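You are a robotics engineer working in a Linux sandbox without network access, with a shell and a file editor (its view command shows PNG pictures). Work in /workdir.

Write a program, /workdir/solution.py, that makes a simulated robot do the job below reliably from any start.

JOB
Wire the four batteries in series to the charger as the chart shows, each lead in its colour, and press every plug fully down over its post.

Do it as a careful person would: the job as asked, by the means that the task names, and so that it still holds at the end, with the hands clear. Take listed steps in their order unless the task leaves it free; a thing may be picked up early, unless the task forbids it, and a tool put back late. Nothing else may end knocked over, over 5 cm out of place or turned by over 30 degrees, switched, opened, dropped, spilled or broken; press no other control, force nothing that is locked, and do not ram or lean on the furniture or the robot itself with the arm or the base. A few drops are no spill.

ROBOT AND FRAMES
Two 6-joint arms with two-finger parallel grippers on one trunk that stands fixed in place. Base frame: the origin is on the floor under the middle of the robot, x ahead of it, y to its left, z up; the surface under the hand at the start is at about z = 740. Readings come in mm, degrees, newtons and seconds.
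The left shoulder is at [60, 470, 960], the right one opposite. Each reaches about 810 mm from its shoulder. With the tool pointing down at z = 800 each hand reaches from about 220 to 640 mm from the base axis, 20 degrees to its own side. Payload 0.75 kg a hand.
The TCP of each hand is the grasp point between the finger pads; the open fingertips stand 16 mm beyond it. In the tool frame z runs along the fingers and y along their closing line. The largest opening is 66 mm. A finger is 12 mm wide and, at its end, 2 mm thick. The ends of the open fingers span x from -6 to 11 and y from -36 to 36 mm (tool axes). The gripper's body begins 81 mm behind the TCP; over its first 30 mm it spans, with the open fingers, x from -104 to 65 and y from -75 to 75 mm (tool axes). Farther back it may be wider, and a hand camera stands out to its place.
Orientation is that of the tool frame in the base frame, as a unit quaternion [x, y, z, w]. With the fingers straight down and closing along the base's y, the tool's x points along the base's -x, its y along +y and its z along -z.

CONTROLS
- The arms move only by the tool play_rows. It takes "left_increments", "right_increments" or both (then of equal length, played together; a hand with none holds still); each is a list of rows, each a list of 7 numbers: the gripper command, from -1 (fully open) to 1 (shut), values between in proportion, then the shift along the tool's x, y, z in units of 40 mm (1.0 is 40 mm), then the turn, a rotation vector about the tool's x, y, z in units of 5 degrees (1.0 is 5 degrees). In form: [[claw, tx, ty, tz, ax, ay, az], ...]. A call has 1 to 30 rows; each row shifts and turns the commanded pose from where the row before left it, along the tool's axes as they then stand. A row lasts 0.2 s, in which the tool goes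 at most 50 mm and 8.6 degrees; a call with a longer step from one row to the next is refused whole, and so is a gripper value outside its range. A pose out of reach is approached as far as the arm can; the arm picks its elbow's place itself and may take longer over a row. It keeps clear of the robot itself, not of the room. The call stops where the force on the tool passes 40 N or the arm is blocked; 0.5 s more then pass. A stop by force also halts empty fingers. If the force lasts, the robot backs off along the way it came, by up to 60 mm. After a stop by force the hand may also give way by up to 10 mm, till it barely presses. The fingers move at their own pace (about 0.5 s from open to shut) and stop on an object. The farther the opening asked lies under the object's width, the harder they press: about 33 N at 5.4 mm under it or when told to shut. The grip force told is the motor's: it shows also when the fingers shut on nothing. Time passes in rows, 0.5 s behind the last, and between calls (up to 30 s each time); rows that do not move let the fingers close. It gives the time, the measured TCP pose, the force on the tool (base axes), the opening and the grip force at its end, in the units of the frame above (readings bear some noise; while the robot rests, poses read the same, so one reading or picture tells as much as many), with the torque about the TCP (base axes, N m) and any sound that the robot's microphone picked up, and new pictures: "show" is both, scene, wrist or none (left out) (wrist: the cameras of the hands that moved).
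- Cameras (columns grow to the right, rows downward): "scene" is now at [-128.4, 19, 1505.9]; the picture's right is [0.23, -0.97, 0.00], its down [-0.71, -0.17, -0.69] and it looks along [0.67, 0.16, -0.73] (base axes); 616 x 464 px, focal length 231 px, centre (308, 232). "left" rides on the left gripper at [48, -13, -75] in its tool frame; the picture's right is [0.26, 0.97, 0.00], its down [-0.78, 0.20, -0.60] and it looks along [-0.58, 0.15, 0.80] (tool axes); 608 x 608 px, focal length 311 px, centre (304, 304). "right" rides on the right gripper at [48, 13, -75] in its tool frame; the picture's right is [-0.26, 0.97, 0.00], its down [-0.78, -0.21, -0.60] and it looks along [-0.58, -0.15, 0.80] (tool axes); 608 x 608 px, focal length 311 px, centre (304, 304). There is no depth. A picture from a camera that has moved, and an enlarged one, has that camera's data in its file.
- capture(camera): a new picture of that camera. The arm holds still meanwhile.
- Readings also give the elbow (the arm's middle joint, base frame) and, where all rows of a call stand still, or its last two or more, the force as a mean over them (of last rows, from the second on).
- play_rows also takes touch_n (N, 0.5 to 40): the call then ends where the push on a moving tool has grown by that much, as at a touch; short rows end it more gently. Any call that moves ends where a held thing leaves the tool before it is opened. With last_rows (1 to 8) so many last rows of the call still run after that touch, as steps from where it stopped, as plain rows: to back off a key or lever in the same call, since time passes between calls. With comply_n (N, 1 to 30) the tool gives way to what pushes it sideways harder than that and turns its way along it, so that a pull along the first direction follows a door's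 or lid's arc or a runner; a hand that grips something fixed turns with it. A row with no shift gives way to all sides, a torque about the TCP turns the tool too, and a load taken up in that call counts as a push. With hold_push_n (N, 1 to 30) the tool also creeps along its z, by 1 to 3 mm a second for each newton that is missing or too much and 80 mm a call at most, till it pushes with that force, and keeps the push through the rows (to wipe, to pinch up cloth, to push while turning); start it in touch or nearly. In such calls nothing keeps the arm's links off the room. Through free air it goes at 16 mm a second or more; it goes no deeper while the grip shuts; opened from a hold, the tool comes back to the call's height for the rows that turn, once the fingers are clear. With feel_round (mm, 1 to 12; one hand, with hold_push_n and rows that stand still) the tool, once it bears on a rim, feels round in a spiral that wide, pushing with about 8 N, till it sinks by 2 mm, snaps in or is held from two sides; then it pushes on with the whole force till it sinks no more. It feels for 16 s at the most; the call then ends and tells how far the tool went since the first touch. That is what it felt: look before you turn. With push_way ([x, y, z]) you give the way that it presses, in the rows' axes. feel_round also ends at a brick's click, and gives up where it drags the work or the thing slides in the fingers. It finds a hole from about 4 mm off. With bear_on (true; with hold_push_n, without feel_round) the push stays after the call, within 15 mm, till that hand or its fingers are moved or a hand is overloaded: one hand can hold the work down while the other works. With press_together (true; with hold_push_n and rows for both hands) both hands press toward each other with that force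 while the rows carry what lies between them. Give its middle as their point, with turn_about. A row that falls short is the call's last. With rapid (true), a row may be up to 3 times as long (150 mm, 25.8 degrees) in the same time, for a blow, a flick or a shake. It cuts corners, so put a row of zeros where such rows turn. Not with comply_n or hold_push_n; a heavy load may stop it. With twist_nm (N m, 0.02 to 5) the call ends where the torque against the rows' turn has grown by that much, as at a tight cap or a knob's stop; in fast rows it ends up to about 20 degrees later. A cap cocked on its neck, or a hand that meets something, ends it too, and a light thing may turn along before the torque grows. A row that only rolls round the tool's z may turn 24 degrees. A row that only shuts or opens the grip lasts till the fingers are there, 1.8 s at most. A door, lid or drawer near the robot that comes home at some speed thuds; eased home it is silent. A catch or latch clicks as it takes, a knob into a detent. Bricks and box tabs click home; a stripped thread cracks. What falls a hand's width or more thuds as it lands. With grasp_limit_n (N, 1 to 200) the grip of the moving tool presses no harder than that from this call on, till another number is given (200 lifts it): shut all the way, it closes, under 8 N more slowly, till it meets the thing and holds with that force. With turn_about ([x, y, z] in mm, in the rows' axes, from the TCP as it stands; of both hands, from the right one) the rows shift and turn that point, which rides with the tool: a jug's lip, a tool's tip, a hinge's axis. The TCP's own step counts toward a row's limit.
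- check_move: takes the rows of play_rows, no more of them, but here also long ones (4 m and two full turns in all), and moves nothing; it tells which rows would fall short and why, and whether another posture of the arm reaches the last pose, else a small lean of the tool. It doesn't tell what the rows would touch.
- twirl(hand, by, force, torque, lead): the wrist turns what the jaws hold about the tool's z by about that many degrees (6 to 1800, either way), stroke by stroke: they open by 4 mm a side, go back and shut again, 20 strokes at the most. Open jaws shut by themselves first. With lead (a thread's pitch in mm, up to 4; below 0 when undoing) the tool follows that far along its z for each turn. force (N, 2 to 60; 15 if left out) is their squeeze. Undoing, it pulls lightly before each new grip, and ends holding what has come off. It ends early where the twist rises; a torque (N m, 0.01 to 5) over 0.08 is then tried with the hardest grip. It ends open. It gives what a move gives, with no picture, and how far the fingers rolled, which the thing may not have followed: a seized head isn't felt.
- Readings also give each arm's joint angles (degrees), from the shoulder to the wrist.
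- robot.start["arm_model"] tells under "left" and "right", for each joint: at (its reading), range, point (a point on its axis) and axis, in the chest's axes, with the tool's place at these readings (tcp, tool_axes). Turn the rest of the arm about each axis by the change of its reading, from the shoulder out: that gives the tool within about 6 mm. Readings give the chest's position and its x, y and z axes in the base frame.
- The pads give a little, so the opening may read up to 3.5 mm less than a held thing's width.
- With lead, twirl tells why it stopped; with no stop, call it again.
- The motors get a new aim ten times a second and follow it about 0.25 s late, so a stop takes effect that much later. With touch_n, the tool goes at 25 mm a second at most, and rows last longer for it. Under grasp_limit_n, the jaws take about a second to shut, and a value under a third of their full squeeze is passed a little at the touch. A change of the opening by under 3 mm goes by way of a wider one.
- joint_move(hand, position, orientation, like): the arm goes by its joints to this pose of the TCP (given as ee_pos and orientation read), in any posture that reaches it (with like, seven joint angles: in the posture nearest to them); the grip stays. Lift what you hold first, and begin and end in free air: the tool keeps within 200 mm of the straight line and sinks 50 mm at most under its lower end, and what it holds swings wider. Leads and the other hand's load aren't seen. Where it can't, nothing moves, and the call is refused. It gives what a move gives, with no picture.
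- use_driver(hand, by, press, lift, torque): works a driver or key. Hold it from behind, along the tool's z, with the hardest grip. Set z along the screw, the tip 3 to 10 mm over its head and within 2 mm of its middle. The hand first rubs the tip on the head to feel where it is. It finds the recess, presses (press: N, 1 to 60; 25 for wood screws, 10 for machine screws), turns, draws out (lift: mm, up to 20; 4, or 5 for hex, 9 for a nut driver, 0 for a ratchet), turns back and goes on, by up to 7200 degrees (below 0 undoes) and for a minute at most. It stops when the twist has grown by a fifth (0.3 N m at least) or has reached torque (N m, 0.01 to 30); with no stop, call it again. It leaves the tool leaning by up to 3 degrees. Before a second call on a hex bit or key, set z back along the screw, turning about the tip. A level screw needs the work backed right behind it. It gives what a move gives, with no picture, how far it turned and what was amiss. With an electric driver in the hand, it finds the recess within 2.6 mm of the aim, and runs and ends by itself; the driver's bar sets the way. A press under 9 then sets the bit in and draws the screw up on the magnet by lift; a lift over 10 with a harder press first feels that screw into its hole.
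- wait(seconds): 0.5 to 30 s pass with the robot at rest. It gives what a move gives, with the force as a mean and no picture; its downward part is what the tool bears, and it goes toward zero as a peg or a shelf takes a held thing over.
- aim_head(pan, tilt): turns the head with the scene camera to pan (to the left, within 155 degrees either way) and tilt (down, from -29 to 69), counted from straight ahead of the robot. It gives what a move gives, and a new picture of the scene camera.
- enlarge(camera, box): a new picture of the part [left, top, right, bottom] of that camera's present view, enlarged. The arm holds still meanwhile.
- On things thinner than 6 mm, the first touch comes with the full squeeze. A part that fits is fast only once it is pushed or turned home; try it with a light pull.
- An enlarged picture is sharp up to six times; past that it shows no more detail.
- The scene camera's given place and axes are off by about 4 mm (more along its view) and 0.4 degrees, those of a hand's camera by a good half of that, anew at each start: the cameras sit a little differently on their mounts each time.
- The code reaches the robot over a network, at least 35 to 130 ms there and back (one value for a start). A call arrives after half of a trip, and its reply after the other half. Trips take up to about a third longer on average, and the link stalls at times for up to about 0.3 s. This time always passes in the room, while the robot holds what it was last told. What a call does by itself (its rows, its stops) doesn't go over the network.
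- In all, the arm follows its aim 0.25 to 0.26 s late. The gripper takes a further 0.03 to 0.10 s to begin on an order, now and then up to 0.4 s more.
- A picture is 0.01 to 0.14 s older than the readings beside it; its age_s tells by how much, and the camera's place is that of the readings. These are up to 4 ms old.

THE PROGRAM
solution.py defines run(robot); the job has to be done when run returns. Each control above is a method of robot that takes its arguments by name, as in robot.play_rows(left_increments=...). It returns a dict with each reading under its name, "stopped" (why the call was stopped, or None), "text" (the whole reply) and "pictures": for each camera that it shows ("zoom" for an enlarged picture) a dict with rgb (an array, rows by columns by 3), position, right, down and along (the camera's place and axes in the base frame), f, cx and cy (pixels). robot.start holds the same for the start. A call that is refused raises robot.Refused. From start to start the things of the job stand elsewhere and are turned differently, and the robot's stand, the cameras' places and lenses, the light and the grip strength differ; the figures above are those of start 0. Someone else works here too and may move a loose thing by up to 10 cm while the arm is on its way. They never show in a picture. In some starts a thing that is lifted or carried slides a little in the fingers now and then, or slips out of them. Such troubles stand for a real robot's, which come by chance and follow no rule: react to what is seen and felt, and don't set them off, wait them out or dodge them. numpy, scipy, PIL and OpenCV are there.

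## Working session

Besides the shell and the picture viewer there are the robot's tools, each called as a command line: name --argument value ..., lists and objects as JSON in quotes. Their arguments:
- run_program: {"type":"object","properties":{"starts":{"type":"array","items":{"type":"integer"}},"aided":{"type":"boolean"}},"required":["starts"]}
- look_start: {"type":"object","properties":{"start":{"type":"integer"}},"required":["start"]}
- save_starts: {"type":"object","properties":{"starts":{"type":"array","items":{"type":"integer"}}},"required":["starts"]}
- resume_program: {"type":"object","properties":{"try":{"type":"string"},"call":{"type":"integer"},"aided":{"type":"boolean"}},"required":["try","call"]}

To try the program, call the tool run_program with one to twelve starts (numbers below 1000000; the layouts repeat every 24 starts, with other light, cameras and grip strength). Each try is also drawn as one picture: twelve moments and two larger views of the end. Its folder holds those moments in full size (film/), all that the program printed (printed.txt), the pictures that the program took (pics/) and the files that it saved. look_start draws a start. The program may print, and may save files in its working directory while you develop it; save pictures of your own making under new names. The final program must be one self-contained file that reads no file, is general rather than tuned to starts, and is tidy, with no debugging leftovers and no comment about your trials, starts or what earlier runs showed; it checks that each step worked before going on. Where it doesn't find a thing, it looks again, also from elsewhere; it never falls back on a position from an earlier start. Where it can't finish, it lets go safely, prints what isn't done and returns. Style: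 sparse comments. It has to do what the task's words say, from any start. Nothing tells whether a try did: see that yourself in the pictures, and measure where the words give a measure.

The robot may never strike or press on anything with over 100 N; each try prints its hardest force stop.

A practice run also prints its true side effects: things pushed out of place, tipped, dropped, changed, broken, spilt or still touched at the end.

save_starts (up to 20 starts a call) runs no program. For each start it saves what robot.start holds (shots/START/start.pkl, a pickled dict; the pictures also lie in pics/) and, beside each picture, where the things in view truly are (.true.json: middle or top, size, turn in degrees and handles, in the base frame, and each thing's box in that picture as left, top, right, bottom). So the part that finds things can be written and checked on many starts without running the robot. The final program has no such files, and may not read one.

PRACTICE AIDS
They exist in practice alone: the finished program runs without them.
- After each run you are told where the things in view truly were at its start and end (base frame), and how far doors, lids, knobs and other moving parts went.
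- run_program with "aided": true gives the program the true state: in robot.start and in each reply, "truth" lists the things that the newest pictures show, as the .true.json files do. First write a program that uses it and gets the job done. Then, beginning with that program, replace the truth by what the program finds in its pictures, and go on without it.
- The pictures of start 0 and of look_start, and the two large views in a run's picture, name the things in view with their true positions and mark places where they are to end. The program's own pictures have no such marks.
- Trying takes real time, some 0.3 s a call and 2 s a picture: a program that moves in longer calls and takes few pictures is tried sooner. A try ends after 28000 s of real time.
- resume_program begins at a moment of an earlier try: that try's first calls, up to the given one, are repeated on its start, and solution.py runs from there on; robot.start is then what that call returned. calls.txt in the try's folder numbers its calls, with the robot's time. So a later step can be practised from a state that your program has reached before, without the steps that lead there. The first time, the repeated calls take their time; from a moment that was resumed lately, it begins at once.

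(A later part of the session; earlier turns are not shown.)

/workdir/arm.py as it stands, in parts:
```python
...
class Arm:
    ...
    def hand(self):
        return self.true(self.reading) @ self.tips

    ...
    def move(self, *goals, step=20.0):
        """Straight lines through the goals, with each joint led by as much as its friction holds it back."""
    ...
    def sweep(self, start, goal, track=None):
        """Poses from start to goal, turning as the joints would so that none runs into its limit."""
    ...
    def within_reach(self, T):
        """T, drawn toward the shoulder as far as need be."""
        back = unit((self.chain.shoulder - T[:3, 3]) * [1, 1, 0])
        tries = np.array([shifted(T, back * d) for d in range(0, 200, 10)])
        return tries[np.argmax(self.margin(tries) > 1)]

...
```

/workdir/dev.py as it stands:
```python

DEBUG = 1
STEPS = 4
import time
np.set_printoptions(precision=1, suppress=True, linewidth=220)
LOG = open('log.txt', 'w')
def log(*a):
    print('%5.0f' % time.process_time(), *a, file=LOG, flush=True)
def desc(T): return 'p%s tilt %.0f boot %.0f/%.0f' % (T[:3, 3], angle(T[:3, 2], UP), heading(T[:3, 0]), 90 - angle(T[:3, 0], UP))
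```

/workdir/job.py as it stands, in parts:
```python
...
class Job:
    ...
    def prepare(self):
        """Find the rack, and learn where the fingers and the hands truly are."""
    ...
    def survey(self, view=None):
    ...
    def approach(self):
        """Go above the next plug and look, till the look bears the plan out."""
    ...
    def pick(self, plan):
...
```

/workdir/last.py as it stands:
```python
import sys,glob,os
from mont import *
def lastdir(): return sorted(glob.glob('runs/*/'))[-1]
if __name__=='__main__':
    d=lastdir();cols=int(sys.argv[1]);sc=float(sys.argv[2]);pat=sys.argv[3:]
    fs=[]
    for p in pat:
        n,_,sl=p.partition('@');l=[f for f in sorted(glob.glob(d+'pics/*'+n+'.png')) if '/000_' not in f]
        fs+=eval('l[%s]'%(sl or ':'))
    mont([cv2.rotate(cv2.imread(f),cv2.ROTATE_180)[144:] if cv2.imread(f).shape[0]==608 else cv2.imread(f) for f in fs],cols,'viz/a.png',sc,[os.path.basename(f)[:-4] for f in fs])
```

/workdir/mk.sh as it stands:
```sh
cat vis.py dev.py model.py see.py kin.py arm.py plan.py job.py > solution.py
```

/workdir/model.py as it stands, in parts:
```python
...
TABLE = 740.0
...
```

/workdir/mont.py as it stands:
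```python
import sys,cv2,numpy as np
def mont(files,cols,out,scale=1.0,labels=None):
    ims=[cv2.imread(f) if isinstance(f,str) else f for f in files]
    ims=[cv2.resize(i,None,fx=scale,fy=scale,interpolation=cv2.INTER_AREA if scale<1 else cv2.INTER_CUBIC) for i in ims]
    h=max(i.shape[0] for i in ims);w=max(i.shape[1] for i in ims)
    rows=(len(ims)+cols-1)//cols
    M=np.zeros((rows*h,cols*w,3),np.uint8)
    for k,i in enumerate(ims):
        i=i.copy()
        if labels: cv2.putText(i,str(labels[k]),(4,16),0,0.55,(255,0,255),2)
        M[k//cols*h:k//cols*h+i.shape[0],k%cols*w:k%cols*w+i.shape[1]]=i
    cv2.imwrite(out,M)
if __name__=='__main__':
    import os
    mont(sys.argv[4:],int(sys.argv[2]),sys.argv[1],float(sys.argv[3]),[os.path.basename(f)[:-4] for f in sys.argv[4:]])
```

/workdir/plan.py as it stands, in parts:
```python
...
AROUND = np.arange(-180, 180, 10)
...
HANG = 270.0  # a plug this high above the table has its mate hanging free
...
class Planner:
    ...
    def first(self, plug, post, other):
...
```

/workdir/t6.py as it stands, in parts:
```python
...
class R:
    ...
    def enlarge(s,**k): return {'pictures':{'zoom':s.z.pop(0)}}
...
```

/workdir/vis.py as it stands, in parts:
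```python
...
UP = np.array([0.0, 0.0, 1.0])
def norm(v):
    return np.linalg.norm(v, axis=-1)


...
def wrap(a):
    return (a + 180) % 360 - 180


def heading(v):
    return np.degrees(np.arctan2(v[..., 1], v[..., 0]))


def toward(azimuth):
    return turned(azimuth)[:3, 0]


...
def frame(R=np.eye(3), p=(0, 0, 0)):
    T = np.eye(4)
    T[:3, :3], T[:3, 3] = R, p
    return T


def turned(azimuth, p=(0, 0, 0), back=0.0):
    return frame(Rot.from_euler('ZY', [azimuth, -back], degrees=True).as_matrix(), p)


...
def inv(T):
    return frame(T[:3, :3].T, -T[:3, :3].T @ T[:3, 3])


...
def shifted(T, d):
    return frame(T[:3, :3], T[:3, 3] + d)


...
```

```bash
cd /workdir && cat > lg.sh <<'E'
# lg.sh [run glob] : compact log of the last (or given) run
d=$(ls -d runs/${1:-*} | tail -1); grep -v 'CAL\|   rack' $d/log.txt | sed 's/  */ /g;s/\[ /[/g;s/ \]/]/g'
E
sh lg.sh; python3 last.py 5 0.55 right
```

```text
 1 tips left [1.7 -0.9 -0.] [[251.2 388.]]
 1 tips right [1.5 -0.9 -1.1] [[262.2 405.]]
 5 red 0.81 p[443.2 375.6 755.6] tilt 3 boot -89/-1 [431.6 156.7 755.5]
 5 red 0.78 p[431.6 156.7 755.5] tilt 3 boot 86/1 [443.2 375.6 755.6]
 5 yellow 0.81 p[370. -179.5 755.3] tilt 2 boot 87/0 [371.7 39.9 755.3]
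 5 yellow 0.81 p[305.6 37.4 755.2] tilt 1 boot 81/0 [329.9 255.6 755.3]
 5 yellow 0.80 p[329.9 255.6 755.3] tilt 2 boot -95/-0 [305.6 37.4 755.2]
 5 yellow 0.78 p[387. 158.1 755.3] tilt 2 boot -75/0 [434.9 -55.9 755.5]
 5 yellow 0.78 p[434.9 -55.9 755.5] tilt 3 boot 99/-1 [387. 158.1 755.3]
 5 yellow 0.77 p[371.7 39.9 755.3] tilt 2 boot -88/1 [370. -179.5 755.3]
 5 black 0.78 p[377.9 -244.7 755.5] tilt 3 boot -56/2 [504.5 -423. 755.9]
 5 black 0.77 p[504.5 -423. 755.9] tilt 5 boot 123/-5 [377.9 -244.7 755.5]
 19 plan right black p[377.9 -244.7 755.5] tilt 3 boot -56/2 -> charger - boot 140 cost 0.4 grip az -20 tilt 30 [48.7 51.2 87.6 -34.8 65.2 147.8]
 19 inspect 0.81 p[380.4 -235.8 759.1] tilt 1 boot -50/-1 off [2.5 8.9 3.7]
 20 near 28 [81.8 95.] p[377.2 -244.9 755.] tilt 2 boot -49/-2 miss [-5. -0.8 -27.7]
 21 near 0 [77.1 112.] p[377.4 -245. 755.7] tilt 3 boot -49/-2 miss [0.3 -0.6 -1.7]
 21 width 20.7
 21 held [1.9 -0.1 9.6] [-26. 0. -51.1] [58.7 70.]
 21 held [2.1 -0.1 9.5] [-25.2 0.3 -51.5] [57.8 70.]
 21 foot [-108.6 101.8 172.3] lean [-0.7 -1.5] F [-10.8, -6.0, -3.6]
 21 held [2.3 -0.1 9.2] [-24.8 0.9 -51.6] [41.1 70.]
 21 foot [2.8 0.5 18.5] lean [-0.7 -0.7] F [-14.3, -4.1, -0.6]
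 21 held [2.5 -0.1 9.] [-22.8 1.2 -52.6] [32.6 70.]
 21 foot [0.9 -0.5 19.2] lean [0.9 -2.1] F [-14.6, -4.0, -0.8]
 22 held [2.7 0.1 8.7] [-22.7 0. -52.6] [26.8 71.]
 22 foot [-1. 1.6 16.3] lean [1.2 0.5] F [-5.0, -1.6, -0.8]
 22 held [2.8 0. 8.7] [-21.9 1.9 -52.9] [24. 69.]
 22 foot [0.3 2. 11.1] lean [-0.6 -1.8] F [18.1, 6.5, -1.2]
 22 held [2.9 0.2 8.6] [-22.2 1.8 -52.8] [27.6 69.]
 22 foot [0.5 -2.3 18.4] lean [-0. 0.5] F [-12.1, -3.7, -0.8]
 22 held [3.2 0.2 8.3] [-22.3 0.7 -52.8] [33.7 70.]
 22 foot [-0. 0.7 8.7] lean [0.5 0.3] F [-1.1, -2.4, 7.8]
 22 press 6.2 12.4
 22 press 5.7 14.9
 22 press 5.5 16.3
 22 press 5.1 18.3
 22 press 4.6 19.8
 22 press 4.2 20.2
 22 press 3.1 22.4
 22 held [2.4 0.2 8.5] [-20.3 0.1 -53.6] [30. 69.]
 23 foot [-0.4 0.6 0.] lean [1.7 -2.] F [-2.9, -3.5, 16.2]
 23 check [-0.3 0.4 -0.4] p[552. -236.8 849.6] tilt 1 boot 138/1 [40.6 98.]
 25 red 0.81 p[443.2 375.6 755.6] tilt 3 boot -89/-1 [431.6 156.6 755.5]
 25 red 0.78 p[431.6 156.6 755.5] tilt 3 boot 87/1 [443.2 375.6 755.6]
 25 yellow 0.81 p[370. -179.5 755.3] tilt 1 boot 87/0 [371.7 39.9 755.3]
 25 yellow 0.81 p[305.6 37.4 755.2] tilt 1 boot 81/0 [329.9 255.6 755.3]
 25 yellow 0.80 p[329.9 255.6 755.3] tilt 1 boot -95/-0 [305.6 37.4 755.2]
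 25 yellow 0.79 p[387. 158.1 755.3] tilt 2 boot -75/0 [434.9 -56. 755.5]
 25 yellow 0.78 p[434.9 -56. 755.5] tilt 2 boot 99/-1 [387. 158.1 755.3]
 25 yellow 0.77 p[371.7 39.9 755.3] tilt 2 boot -88/0 [370. -179.5 755.3]
 25 black 0.71 p[392. -131.2 753.] tilt 82 boot -64/46 charger -
 28 plan right black p[392. -131.2 753.] tilt 82 boot -64/46 -> 4 - boot -160 cost 12.6 grip az -120 tilt 55 [59.2 49.3 91.9 -51.2 42.5 -106.6]
 29 inspect 0.69 p[399.8 -115.6 760.] tilt 92 boot -69/39 off [7.8 15.6 7.]
 37 plan right black p[552.2 -237.2 850.] tilt 0 boot 138/0 -> charger - boot -170 cost 0.3 grip az -170 tilt 30 [37. 51.8 61.7 -37.1 61.7 83.3]
```

View /workdir/viz/a.png

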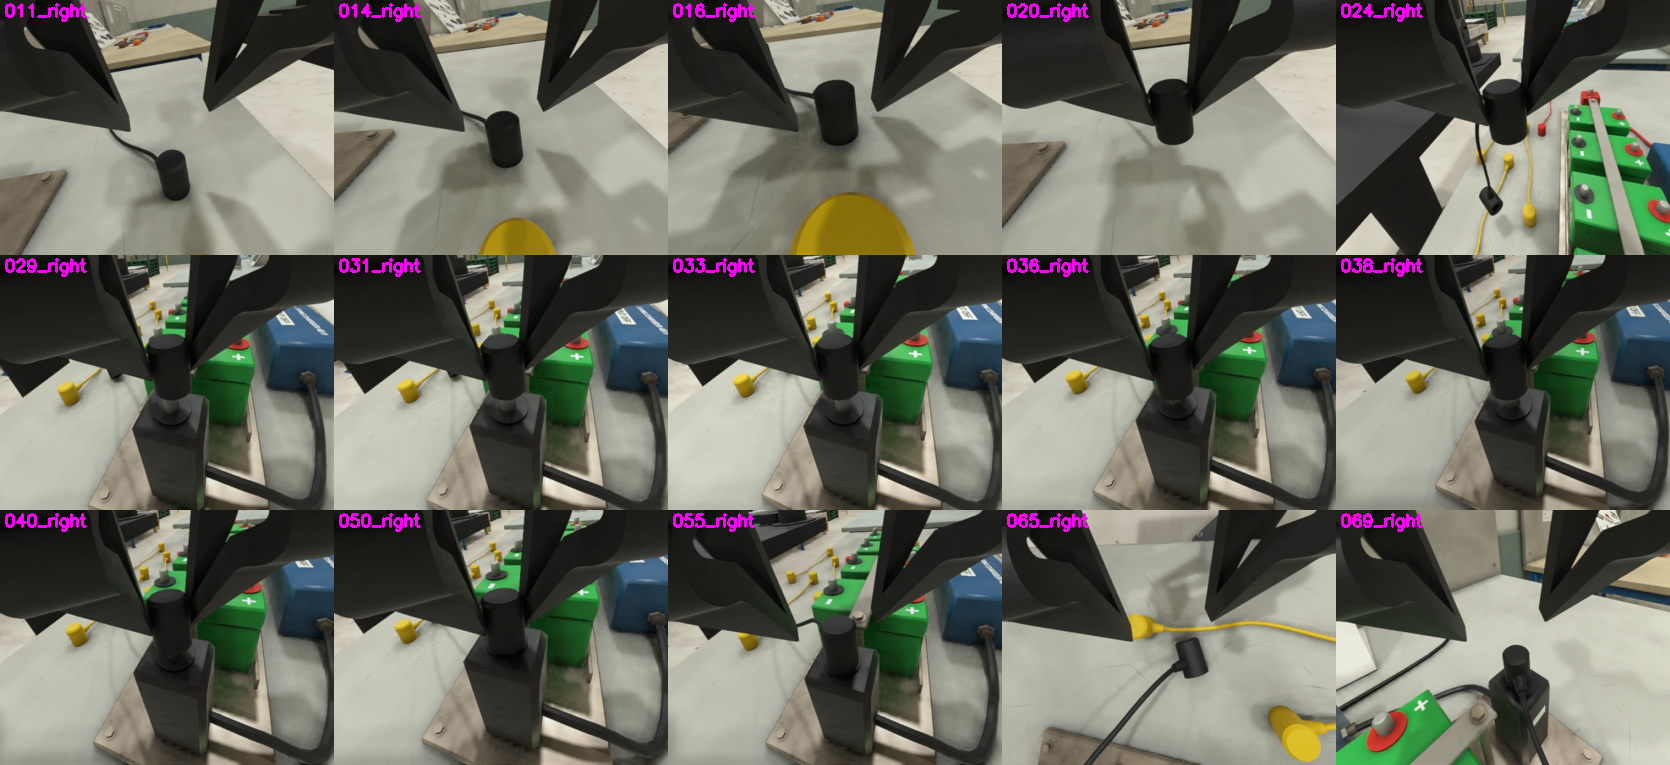

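```bash
cd /workdir && for r in 008 009 010; do echo == $r; grep -v 'plug \[.*in fingers\|tips\|^ \[' runs/${r}_start0/printed.txt | sed 's/  */ /g' | cut -c1-110 | awk '{printf "%s | ", $0; if (NR%3==0) print ""}' | head -34; echo; done
```

```text
== 008
 0 red plug [407.0, 364.0, 755.0] -85.0 0 |  1 red plug [426.0, 154.0, 755.0] 95.0 0 |  2 yellow plug [381.0, 246.0, 755.0] -97.0 0 | 
 3 yellow plug [354.0, 37.0, 755.0] 82.0 0 |  4 yellow plug [405.0, 99.0, 755.0] -90.0 0 |  5 yellow plug [405.0, -112.0, 755.0] 88.0 0 | 
 6 yellow plug [402.0, -55.0, 755.0] -110.0 0 |  7 yellow plug [333.0, -254.0, 755.0] 70.0 0 |  8 black plug [327.0, -107.0, 755.0] -67.0 0 | 
 9 black plug [408.0, -302.0, 755.0] 113.0 0 |  left t 9.1 p [406.2 364.9 883.8] F [ 1.7 -0.6 2.2] w 45.8 0.0  |  left t 10.8 p [404.8 367.9 814. ] err [-1.8 -0.6 -1. ] F [ 1.6 -0.3 3.9] w 45.8 0.1  | 
 plug [410.5 370.7 754.6] [ 0.5 -0.7 57.3] [88. 95.] 0.17 in tool [29.2 6.9 51.5] [-29.5 -0.2 -49.1] |  left t 13.4 p [408.8 368.9 784.3] err [-1.7 -1.8 -0.3] F [-4.9 0.6 3.9] w 45.8 0.1  |  left t 18.7 p [413.1 371.1 786.4] err [2.6 0.4 1.8] F [ 5.1 0.8 -5.9] w 45.8 0.0  | 
 plug [409.6 371.3 754.9] [ 0.5 -1. 57.3] [105. 109.] 0.21 in tool [17.6 -3.1 26.4] [-29.7 0.4 -49. ] |  left t 21.3 p [410.1 370.7 762.3] err [ 0.5 -0.6 0.4] F [ 0.5 -0.7 2. ] w 45.8 0.0  |  left t 21.3 p [410.1 370.7 762.3] err [ 0.5 -0.6 0.4] F [ 0.5 -0.7 2. ] w 45.8 0.0  | 
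 plug [408.6 372.3 755.1] [-0.1 -0.2 57.3] [115. 119.] 0.31 in tool [ 5.1 -0.3 4.9] [-28.8 0. -49.5] | shut left t 23.8 p [408.8 370.6 761.4] F [0.7 0.9 1.8] w 20.3 33.2  |  plug [409.4 373. 755.3] [-0.9 0.1 57.3] [111.8 119. ] 0.33 in tool [4.6 1.7 4.4] [-28.1 -0.7 -50. ] | 
 left t 26.4 p [410.3 368.8 795.1] err [ 1.5 -1.8 3.7] F [ 5.5 -0.8 -6.2] w 20.3 32.9  |  0 red plug [409.0, 363.0, 788.0] -86.0 0 |  1 red plug [426.0, 155.0, 755.0] 96.0 0 | 
 left t 28.6 p [428.3 329.6 832.4] err [-0.5 -1. 1. ] F [-0.7 -0.6 -6.7] w 20.3 32.5  |  0 red plug [426.0, 326.0, 824.0] -86.0 0 |  1 red plug [427.0, 151.0, 755.0] 78.0 0 | 
 left t 31.2 p [459.5 290.7 891.1] err [ 0.7 0.1 -0.3] F [-0.3 -0.5 -5.6] w 20.3 33.2  |  0 red plug [457.0, 289.0, 882.0] -85.0 2 |  1 red plug [443.0, 127.0, 755.0] 47.0 90 | 
 left t 33.3 p [499.5 260.9 900.4] err [-0.5 0.9 0.4] F [-8.9 2.7 -0.8] w 20.3 33.0  |  0 red plug [497.0, 260.0, 891.0] -85.0 2 |  1 red plug [444.0, 126.0, 755.0] 25.0 90 | 
 left t 35.7 p [557.5 228.1 897.9] err [ 1.5 0.1 -2.1] F [-10.2 3.3 0.3] w 20.3 32.9  |  0 red plug [555.0, 227.0, 888.0] -85.0 2 |  1 red plug [451.0, 132.0, 754.0] 29.0 90 | 
 left t 38.1 p [555.6 228.8 956.7] err [-0.4 0.8 -3.3] F [ 0.7 -0.8 -6.9] w 20.3 33.1  |  0 red plug [553.0, 229.0, 947.0] -84.0 8 |  1 red plug [487.0, 173.0, 772.0] -15.0 97 | 
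 left t 40.5 p [ 556.6 229.2 1017.2] err [ 0.6 1.2 -2.8] F [ 0.6 -0.8 -5.5] w 20.3 33.1  |  0 red plug [555.0, 230.0, 1007.0] -83.0 8 |  1 red plug [540.0, 183.0, 818.0] -66.0 101 | 
 plug [ 556.8 232.2 1011.9] [ 1.8 -2.8 57.2] [101.1 121. ] 0.25 in tool [5.2 1.7 3.7] [-31.3 0. -48. ] | 
== 009
 left t 9.2 p [406.4 365.7 883.6] F [-6.1 -0.4 -0.2] w 45.8 0.0  |  left t 10.8 p [404.2 366.8 813.8] err [-2.4 -1.7 -1.2] F [0.7 0.4 3.7] w 45.8 0.0  |  plug [410.4 369.6 754.4] [-0.2 -0.4 57.3] [93. 96.] 0.17 in tool [30.8 7.3 50.5] [-29.3 -0.7 -49.3] | 
 left t 13.5 p [408. 368.2 783.1] err [-2.4 -1.4 -1.3] F [-5.6 1.2 4.3] w 45.8 0.1  |  left t 15.6 p [409.7 369.2 784.7] err [-0.7 -0.4 0.3] F [ 4.4 0.5 -2. ] w 45.8 0.0  |  plug [409.8 370.2 755. ] [ 0.2 -1.2 57.3] [104.4 107. ] 0.22 in tool [15.7 0.6 25.3] [-29.8 -0.3 -49. ] | 
 left t 18.0 p [412. 369.2 762.9] err [ 2.2 -1. 0.9] F [-5.3 0.9 4.3] w 45.8 0.1  |  left t 21.1 p [409.1 370.6 761.6] err [-0.7 0.4 -0.4] F [ 7.2 -0.7 -5.5] w 45.8 0.0  |  plug [409.1 370.9 755.3] [ 0. -0.8 57.3] [112. 117.] 0.3 in tool [3.4 0.1 5.3] [-29.3 -0.2 -49.2] | 
shut left t 23.7 p [408.8 370.8 761.6] F [ 3.6 -0.9 0. ] w 20.4 33.3  |  plug [410.2 371.8 755.6] [-1.3 1. 57.3] [106.5 117. ] 0.3 in tool [3.5 1.6 4.9] [-27.5 -0.9 -50.3] | D 215 h 40 true D 213 h 42 tiltA 0 B [426.0, 154.0, 755.0] 95.0 tilt 0 | 
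D 205 h 70 true D 211 h 70 tiltA 1 B [425.0, 150.0, 758.0] 97.0 tilt 15 | D 195 h 92 true D 203 h 91 tiltA 1 B [425.0, 150.0, 760.0] 98.0 tilt 23 | D 185 h 105 true D 197 h 104 tiltA 1 B [424.0, 145.0, 761.0] 100.0 tilt 35 | 
D 178 h 120 true D 189 h 118 tiltA 1 B [426.0, 146.0, 761.0] 98.0 tilt 38 | D 185 h 105 true D 197 h 105 tiltA 1 B [427.0, 146.0, 761.0] 98.0 tilt 41 | D 190 h 92 true D 203 h 91 tiltA 1 B [427.0, 144.0, 762.0] 98.0 tilt 48 | 
D 180 h 92 true D 199 h 93 tiltA 1 B [429.0, 138.0, 761.0] 93.0 tilt 62 | D 170 h 92 true D 193 h 92 tiltA 1 B [429.0, 133.0, 758.0] 91.0 tilt 77 | D 160 h 92 true D 187 h 91 tiltA 1 B [429.0, 130.0, 756.0] 82.0 tilt 88 | 
D 150 h 92 true D 174 h 92 tiltA 1 B [429.0, 129.0, 756.0] 8.0 tilt 90 | D 140 h 92 true D 162 h 93 tiltA 1 B [431.0, 130.0, 756.0] 7.0 tilt 90 | D 130 h 92 true D 155 h 89 tiltA 1 B [432.0, 130.0, 755.0] 7.0 tilt 90 | 
D 170 h 70 true D 193 h 68 tiltA 1 B [428.0, 131.0, 757.0] 137.0 tilt 85 | D 200 h 40 true D 213 h 41 tiltA 1 B [426.0, 141.0, 761.0] 107.0 tilt 53 | D 225 h 10 true D 222 h 7 tiltA 1 B [427.0, 157.0, 755.0] 97.0 tilt 0 | 
D 230 h 10 true D 222 h 8 tiltA 0 B [426.0, 161.0, 755.0] 98.0 tilt 0 | D 230 h 50 true D 214 h 50 tiltA 1 B [425.0, 170.0, 755.0] 98.0 tilt 1 | D 230 h 92 true D 195 h 93 tiltA 1 B [425.0, 192.0, 757.0] 98.0 tilt 6 | 
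D 230 h 120 true D 188 h 120 tiltA 1 B [426.0, 200.0, 762.0] 99.0 tilt 41 | D 230 h 92 true D 195 h 91 tiltA 1 B [429.0, 190.0, 759.0] 88.0 tilt 72 | 
== 010
-1 66.3 | -0.6 53.3 | -0.2 39.9 | 
0.2 25.8 | 0.4 20.2 | 1 0.0 | 
```

```bash
cd /workdir
cat > exp.py <<'E'

def tellB(job, tag, colour='red'):
    r = job.robot.enlarge(camera='scene', box=[150, 190, 330, 325])
    ts = r['truth']['things'] if isinstance(r['truth'], dict) else r['truth']
    ts = sorted([t for t in ts if t['name'] == colour + ' plug'], key=lambda t: -t['centre'][2])
    if len(ts) == 2:
        a, b = (np.array(t['centre']) for t in ts)
        log('  B', tag, 'D %.0f h %.0f az %.0f' % (norm((a - b)[:2]), a[2] - 755, heading(b - a)), b, 'yaw %.0f' % wrap(ts[1]['yaw'] - heading(a - b)), 'tilt', ts[1]['tilt'])

def run(robot):
    job = Job(robot)
    job.survey(job.prepare())
    job.choose = lambda: min((job.planner.first(p, 'charger +', '1 +') for p in job.plugs if p.colour == 'red'), key=lambda p: p.cost)
    job.planner.outlook = lambda *a: np.where(AROUND == 100, 0, 99.)
    plan = job.approach(); job.pick(plan); arm = plan.arm
    post = np.array([470., 250, 850])
    for az, extra, R, step in ((120, 15, 200, 14), (120, 45, 210, 14), (120, 45, 210, 30), (100, 15, 200, 14), (100, 45, 210, 14), (100, 80, 215, 14)):
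        way = toward(az); goal = turned(az, post); H = lambda p: arm.within_reach(frame(goal[:3, :3], p) @ inv(arm.held))
        end = post + way * 20 + UP * 24
        landing = np.append((end + way * (167 + extra))[:2], 755)
        fall = [landing + R * (UP * np.sin(a) - way * np.cos(a)) for a in np.radians((77, 60, 45))]
        if extra > 15: fall = [fall[0] + (end - fall[0]) * t for t in (0, .33, .66)]
        top = H(np.append(fall[0][:2], TABLE + HANG))
        mid = arm.within_reach(shifted(arm.hand, UP * (top[2, 3] - arm.hand[2, 3])))
        arm.move(mid, *arm.sweep(mid, top), step=25)
        log('cycle', az, extra, R, step); robot.wait(seconds=1); tellB(job, 'hang')
        if step < 20:
            for p in fall:
                arm.move(H(p), step=step); tellB(job, 'fall')
            arm.move(H(end), step=step)
        else:
            arm.move(*[H(p) for p in fall + [end]], step=step)
        tellB(job, 'end ')
        arm.move(H(post + UP * 18), step=8); tellB(job, 'over')
        arm.move(H(post), step=4); robot.wait(seconds=2); tellB(job, 'seat')
E
cat vis.py dev.py model.py see.py kin.py arm.py plan.py job.py exp.py > solution.py
```

```text
(no output)
```

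run_program --starts '[26]' --aided true

```text
start 26: the program ran to its end; ended at 158 s after 111 calls; force stops 0; side effects: string red lead a is still touched; picture: runs/015_start26/film.png
truly, at the start (base frame, mm): red lead middle [447.0, 259.0, 746.0]; red plug middle [448.0, 365.0, 755.0], turned -93.0 degrees; red plug middle [437.0, 154.0, 755.0], turned 87.0 degrees; yellow lead middle [318.0, 140.0, 746.0]; yellow plug middle [334.0, 244.0, 755.0], turned -96.0 degrees; yellow plug middle [310.0, 35.0, 755.0], turned 84.0 degrees; yellow lead middle [419.0, 45.0, 746.0]; yellow plug middle [392.0, 147.0, 755.0], turned -77.0 degrees; yellow plug middle [438.0, -59.0, 755.0], turned 103.0 degrees; yellow lead middle [370.0, -77.0, 746.0]; yellow plug middle [376.0, 28.0, 755.0], turned -91.0 degrees; yellow plug middle [374.0, -183.0, 755.0], turned 89.0 degrees; black lead middle [449.0, -339.0, 746.0]; black plug middle [384.0, -256.0, 755.0], turned -55.0 degrees; black plug middle [506.0, -428.0, 755.0], turned 125.0 degrees
truly, at the end (base frame, mm): red lead middle [437.0, 325.0, 783.0]; red plug middle [463.0, 248.0, 838.0], turned 105.0 degrees; red plug middle [423.0, 417.0, 755.0], turned -78.0 degrees; yellow lead middle [318.0, 140.0, 746.0]; yellow plug middle [334.0, 244.0, 755.0], turned -96.0 degrees; yellow plug middle [310.0, 35.0, 755.0], turned 84.0 degrees; yellow lead middle [419.0, 45.0, 746.0]; yellow plug middle [392.0, 147.0, 755.0], turned -77.0 degrees; yellow plug middle [438.0, -59.0, 755.0], turned 103.0 degrees; yellow lead middle [370.0, -77.0, 746.0]; yellow plug middle [376.0, 28.0, 755.0], turned -91.0 degrees; yellow plug middle [374.0, -183.0, 755.0], turned 89.0 degrees; black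 lead middle [449.0, -339.0, 746.0]; black plug middle [384.0, -256.0, 755.0], turned -55.0 degrees; black plug middle [506.0, -428.0, 755.0], turned 125.0 degrees
```

```bash
cd /workdir && sh lg.sh | tail -n +13; python3 - <<'E'
import glob,cv2
from mont import *
d=sorted(glob.glob('runs/*/'))[-1]
fs=sorted(glob.glob(d+'pics/*zoom.png'))[3:]
mont([cv2.imread(f)[20:400,0:480] for f in fs[:14]],7,'viz/a.png',0.5)
E
```

```text
 9 plan left red p[443.3 375.6 755.6] tilt 3 boot -90/-1 -> charger + boot 100 cost 0.0 grip az 180 tilt 30 [-27.6 48.3 88.7 28. 60.4 -138.]
 9 inspect 0.78 p[445.2 380.6 746.5] tilt 2 boot -93/0 off [2. 4.9 -9.1]
 10 near 28 [77.7 91.] p[441.7 376.8 756.3] tilt 3 boot -94/1 miss [-1.7 -1.3 -29.1]
 10 near 0 [79.5 104.] p[442.4 375.8 756.7] tilt 3 boot -94/1 miss [3.7 0.4 -0.4]
 10 near 0 [82.8 107.] p[443.5 375.6 755.2] tilt 3 boot -95/1 miss [-1.2 -1.1 -1.7]
 10 near 0 [80.9 105.] p[443. 375.6 755.5] tilt 3 boot -94/1 miss [1.2 0.4 0.8]
 10 width 20.8
 10 held [1. -0.1 7.9] [-24.8 -0.1 -51.6] [52.9 66.]
 10 cycle 120 15 200 14
 10 B hang D 48 h 243 az 119 [359. 430. 816.] yaw -177 tilt 98
 10 B fall D 43 h 182 az 132 [354. 417. 756.] yaw 110 tilt 92
 10 B fall D 99 h 162 az 126 [352. 415. 756.] yaw -85 tilt 90
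 10 B fall D 141 h 131 az 127 [348. 412. 755.] yaw -86 tilt 90
 10 B end D 174 h 109 az 125 [353. 406. 760.] yaw -32 tilt 66
 10 B over D 169 h 102 az 122 [372. 389. 756.] yaw -0 tilt 3
 10 B seat D 166 h 83 az 122 [373. 387. 755.] yaw 1 tilt 0
 11 cycle 120 45 210 14
 11 B hang D 26 h 244 az 126 [355. 432. 817.] yaw 174 tilt 107
 11 B fall D 30 h 191 az 131 [348. 434. 763.] yaw 164 tilt 105
 11 B fall D 93 h 165 az 125 [343. 438. 756.] yaw -87 tilt 90
 11 B fall D 147 h 137 az 123 [343. 436. 757.] yaw -54 tilt 85
 11 B end D 177 h 109 az 121 [360. 413. 760.] yaw 1 tilt 23
 11 B over D 182 h 103 az 122 [367. 401. 759.] yaw 1 tilt 20
 11 B seat D 173 h 86 az 121 [373. 393. 755.] yaw 3 tilt 0
 11 cycle 120 45 210 30
 11 B hang D 23 h 244 az 131 [353. 428. 817.] yaw 167 tilt 108
 11 B end D 177 h 109 az 118 [368. 421. 760.] yaw -1 tilt 24
 11 B over D 181 h 102 az 119 [375. 405. 759.] yaw -1 tilt 20
 11 B seat D 176 h 86 az 118 [380. 400. 755.] yaw 1 tilt 0
 11 cycle 100 15 200 14
 11 B hang D 32 h 242 az 114 [423. 433. 814.] yaw 161 tilt 104
 11 B fall D 58 h 182 az 116 [410. 455. 756.] yaw 86 tilt 90
 11 B fall D 112 h 159 az 108 [408. 454. 756.] yaw -87 tilt 90
 11 B fall D 152 h 130 az 106 [408. 454. 756.] yaw -70 tilt 90
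 11 B end D 172 h 108 az 105 [416. 430. 759.] yaw -1 tilt 17
 11 B over D 182 h 101 az 105 [418. 424. 759.] yaw 1 tilt 18
 11 B seat D 174 h 84 az 104 [420. 417. 755.] yaw 3 tilt 0
 11 cycle 100 45 210 14
 11 B hang D 22 h 240 az 106 [427. 451. 812.] yaw 175 tilt 108
 11 B fall D 26 h 192 az 108 [423. 454. 764.] yaw 170 tilt 106
 11 B fall D 83 h 164 az 107 [418. 457. 755.] yaw -87 tilt 90
 11 B fall D 138 h 138 az 104 [416. 457. 755.] yaw -85 tilt 90
 11 B end D 167 h 108 az 101 [427. 433. 758.] yaw -3 tilt 15
 11 B over D 182 h 102 az 102 [429. 426. 759.] yaw 0 tilt 19
 11 B seat D 175 h 85 az 101 [431. 419. 755.] yaw 2 tilt 0
 11 cycle 100 80 215 14
 11 B hang D 74 h 242 az 114 [395. 531. 817.] yaw 62 tilt 89
 11 B fall D 69 h 197 az 110 [401. 528. 770.] yaw 110 tilt 90
 11 B fall D 85 h 171 az 111 [407. 479. 756.] yaw -86 tilt 90
 11 B fall D 148 h 139 az 106 [405. 476. 757.] yaw -57 tilt 83
 11 B end D 179 h 106 az 103 [418. 443. 759.] yaw -2 tilt 20
 11 B over D 179 h 101 az 103 [421. 422. 758.] yaw -2 tilt 15
 11 B seat D 174 h 83 az 103 [423. 417. 755.] yaw -1 tilt 0
```

```bash
cd /workdir && ls && cat mk.sh && wc -l *.py
```

```text
arm.py
ba.pkl
ba.py
ba2.py
ba3.pkl
ba3.py
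base.py
dbg.py
dev.py
exp.py
job.py
kin.py
last.py
lay.py
lg.sh
lib.py
log.txt
mk.sh
model.py
mont.py
pics
plan.py
probe.py
runs
see.py
shots
solution.py
start0
survey.py
t1.py
t2.py
t3.py
t4.py
t5.py
t6.py
u.py
vis.py
viz
cat vis.py dev.py model.py see.py kin.py arm.py plan.py job.py > solution.py
   177 arm.py
    78 ba.py
    46 ba2.py
    84 ba3.py
    46 base.py
    12 dbg.py
     9 dev.py
    35 exp.py
   292 job.py
    37 kin.py
    10 last.py
    21 lay.py
    19 lib.py
    64 model.py
    15 mont.py
   185 plan.py
    20 probe.py
   204 see.py
  1286 solution.py
     5 survey.py
     9 t1.py
    14 t2.py
    35 t3.py
    26 t4.py
    12 t5.py
    18 t6.py
    15 u.py
   283 vis.py
  3057 total
```

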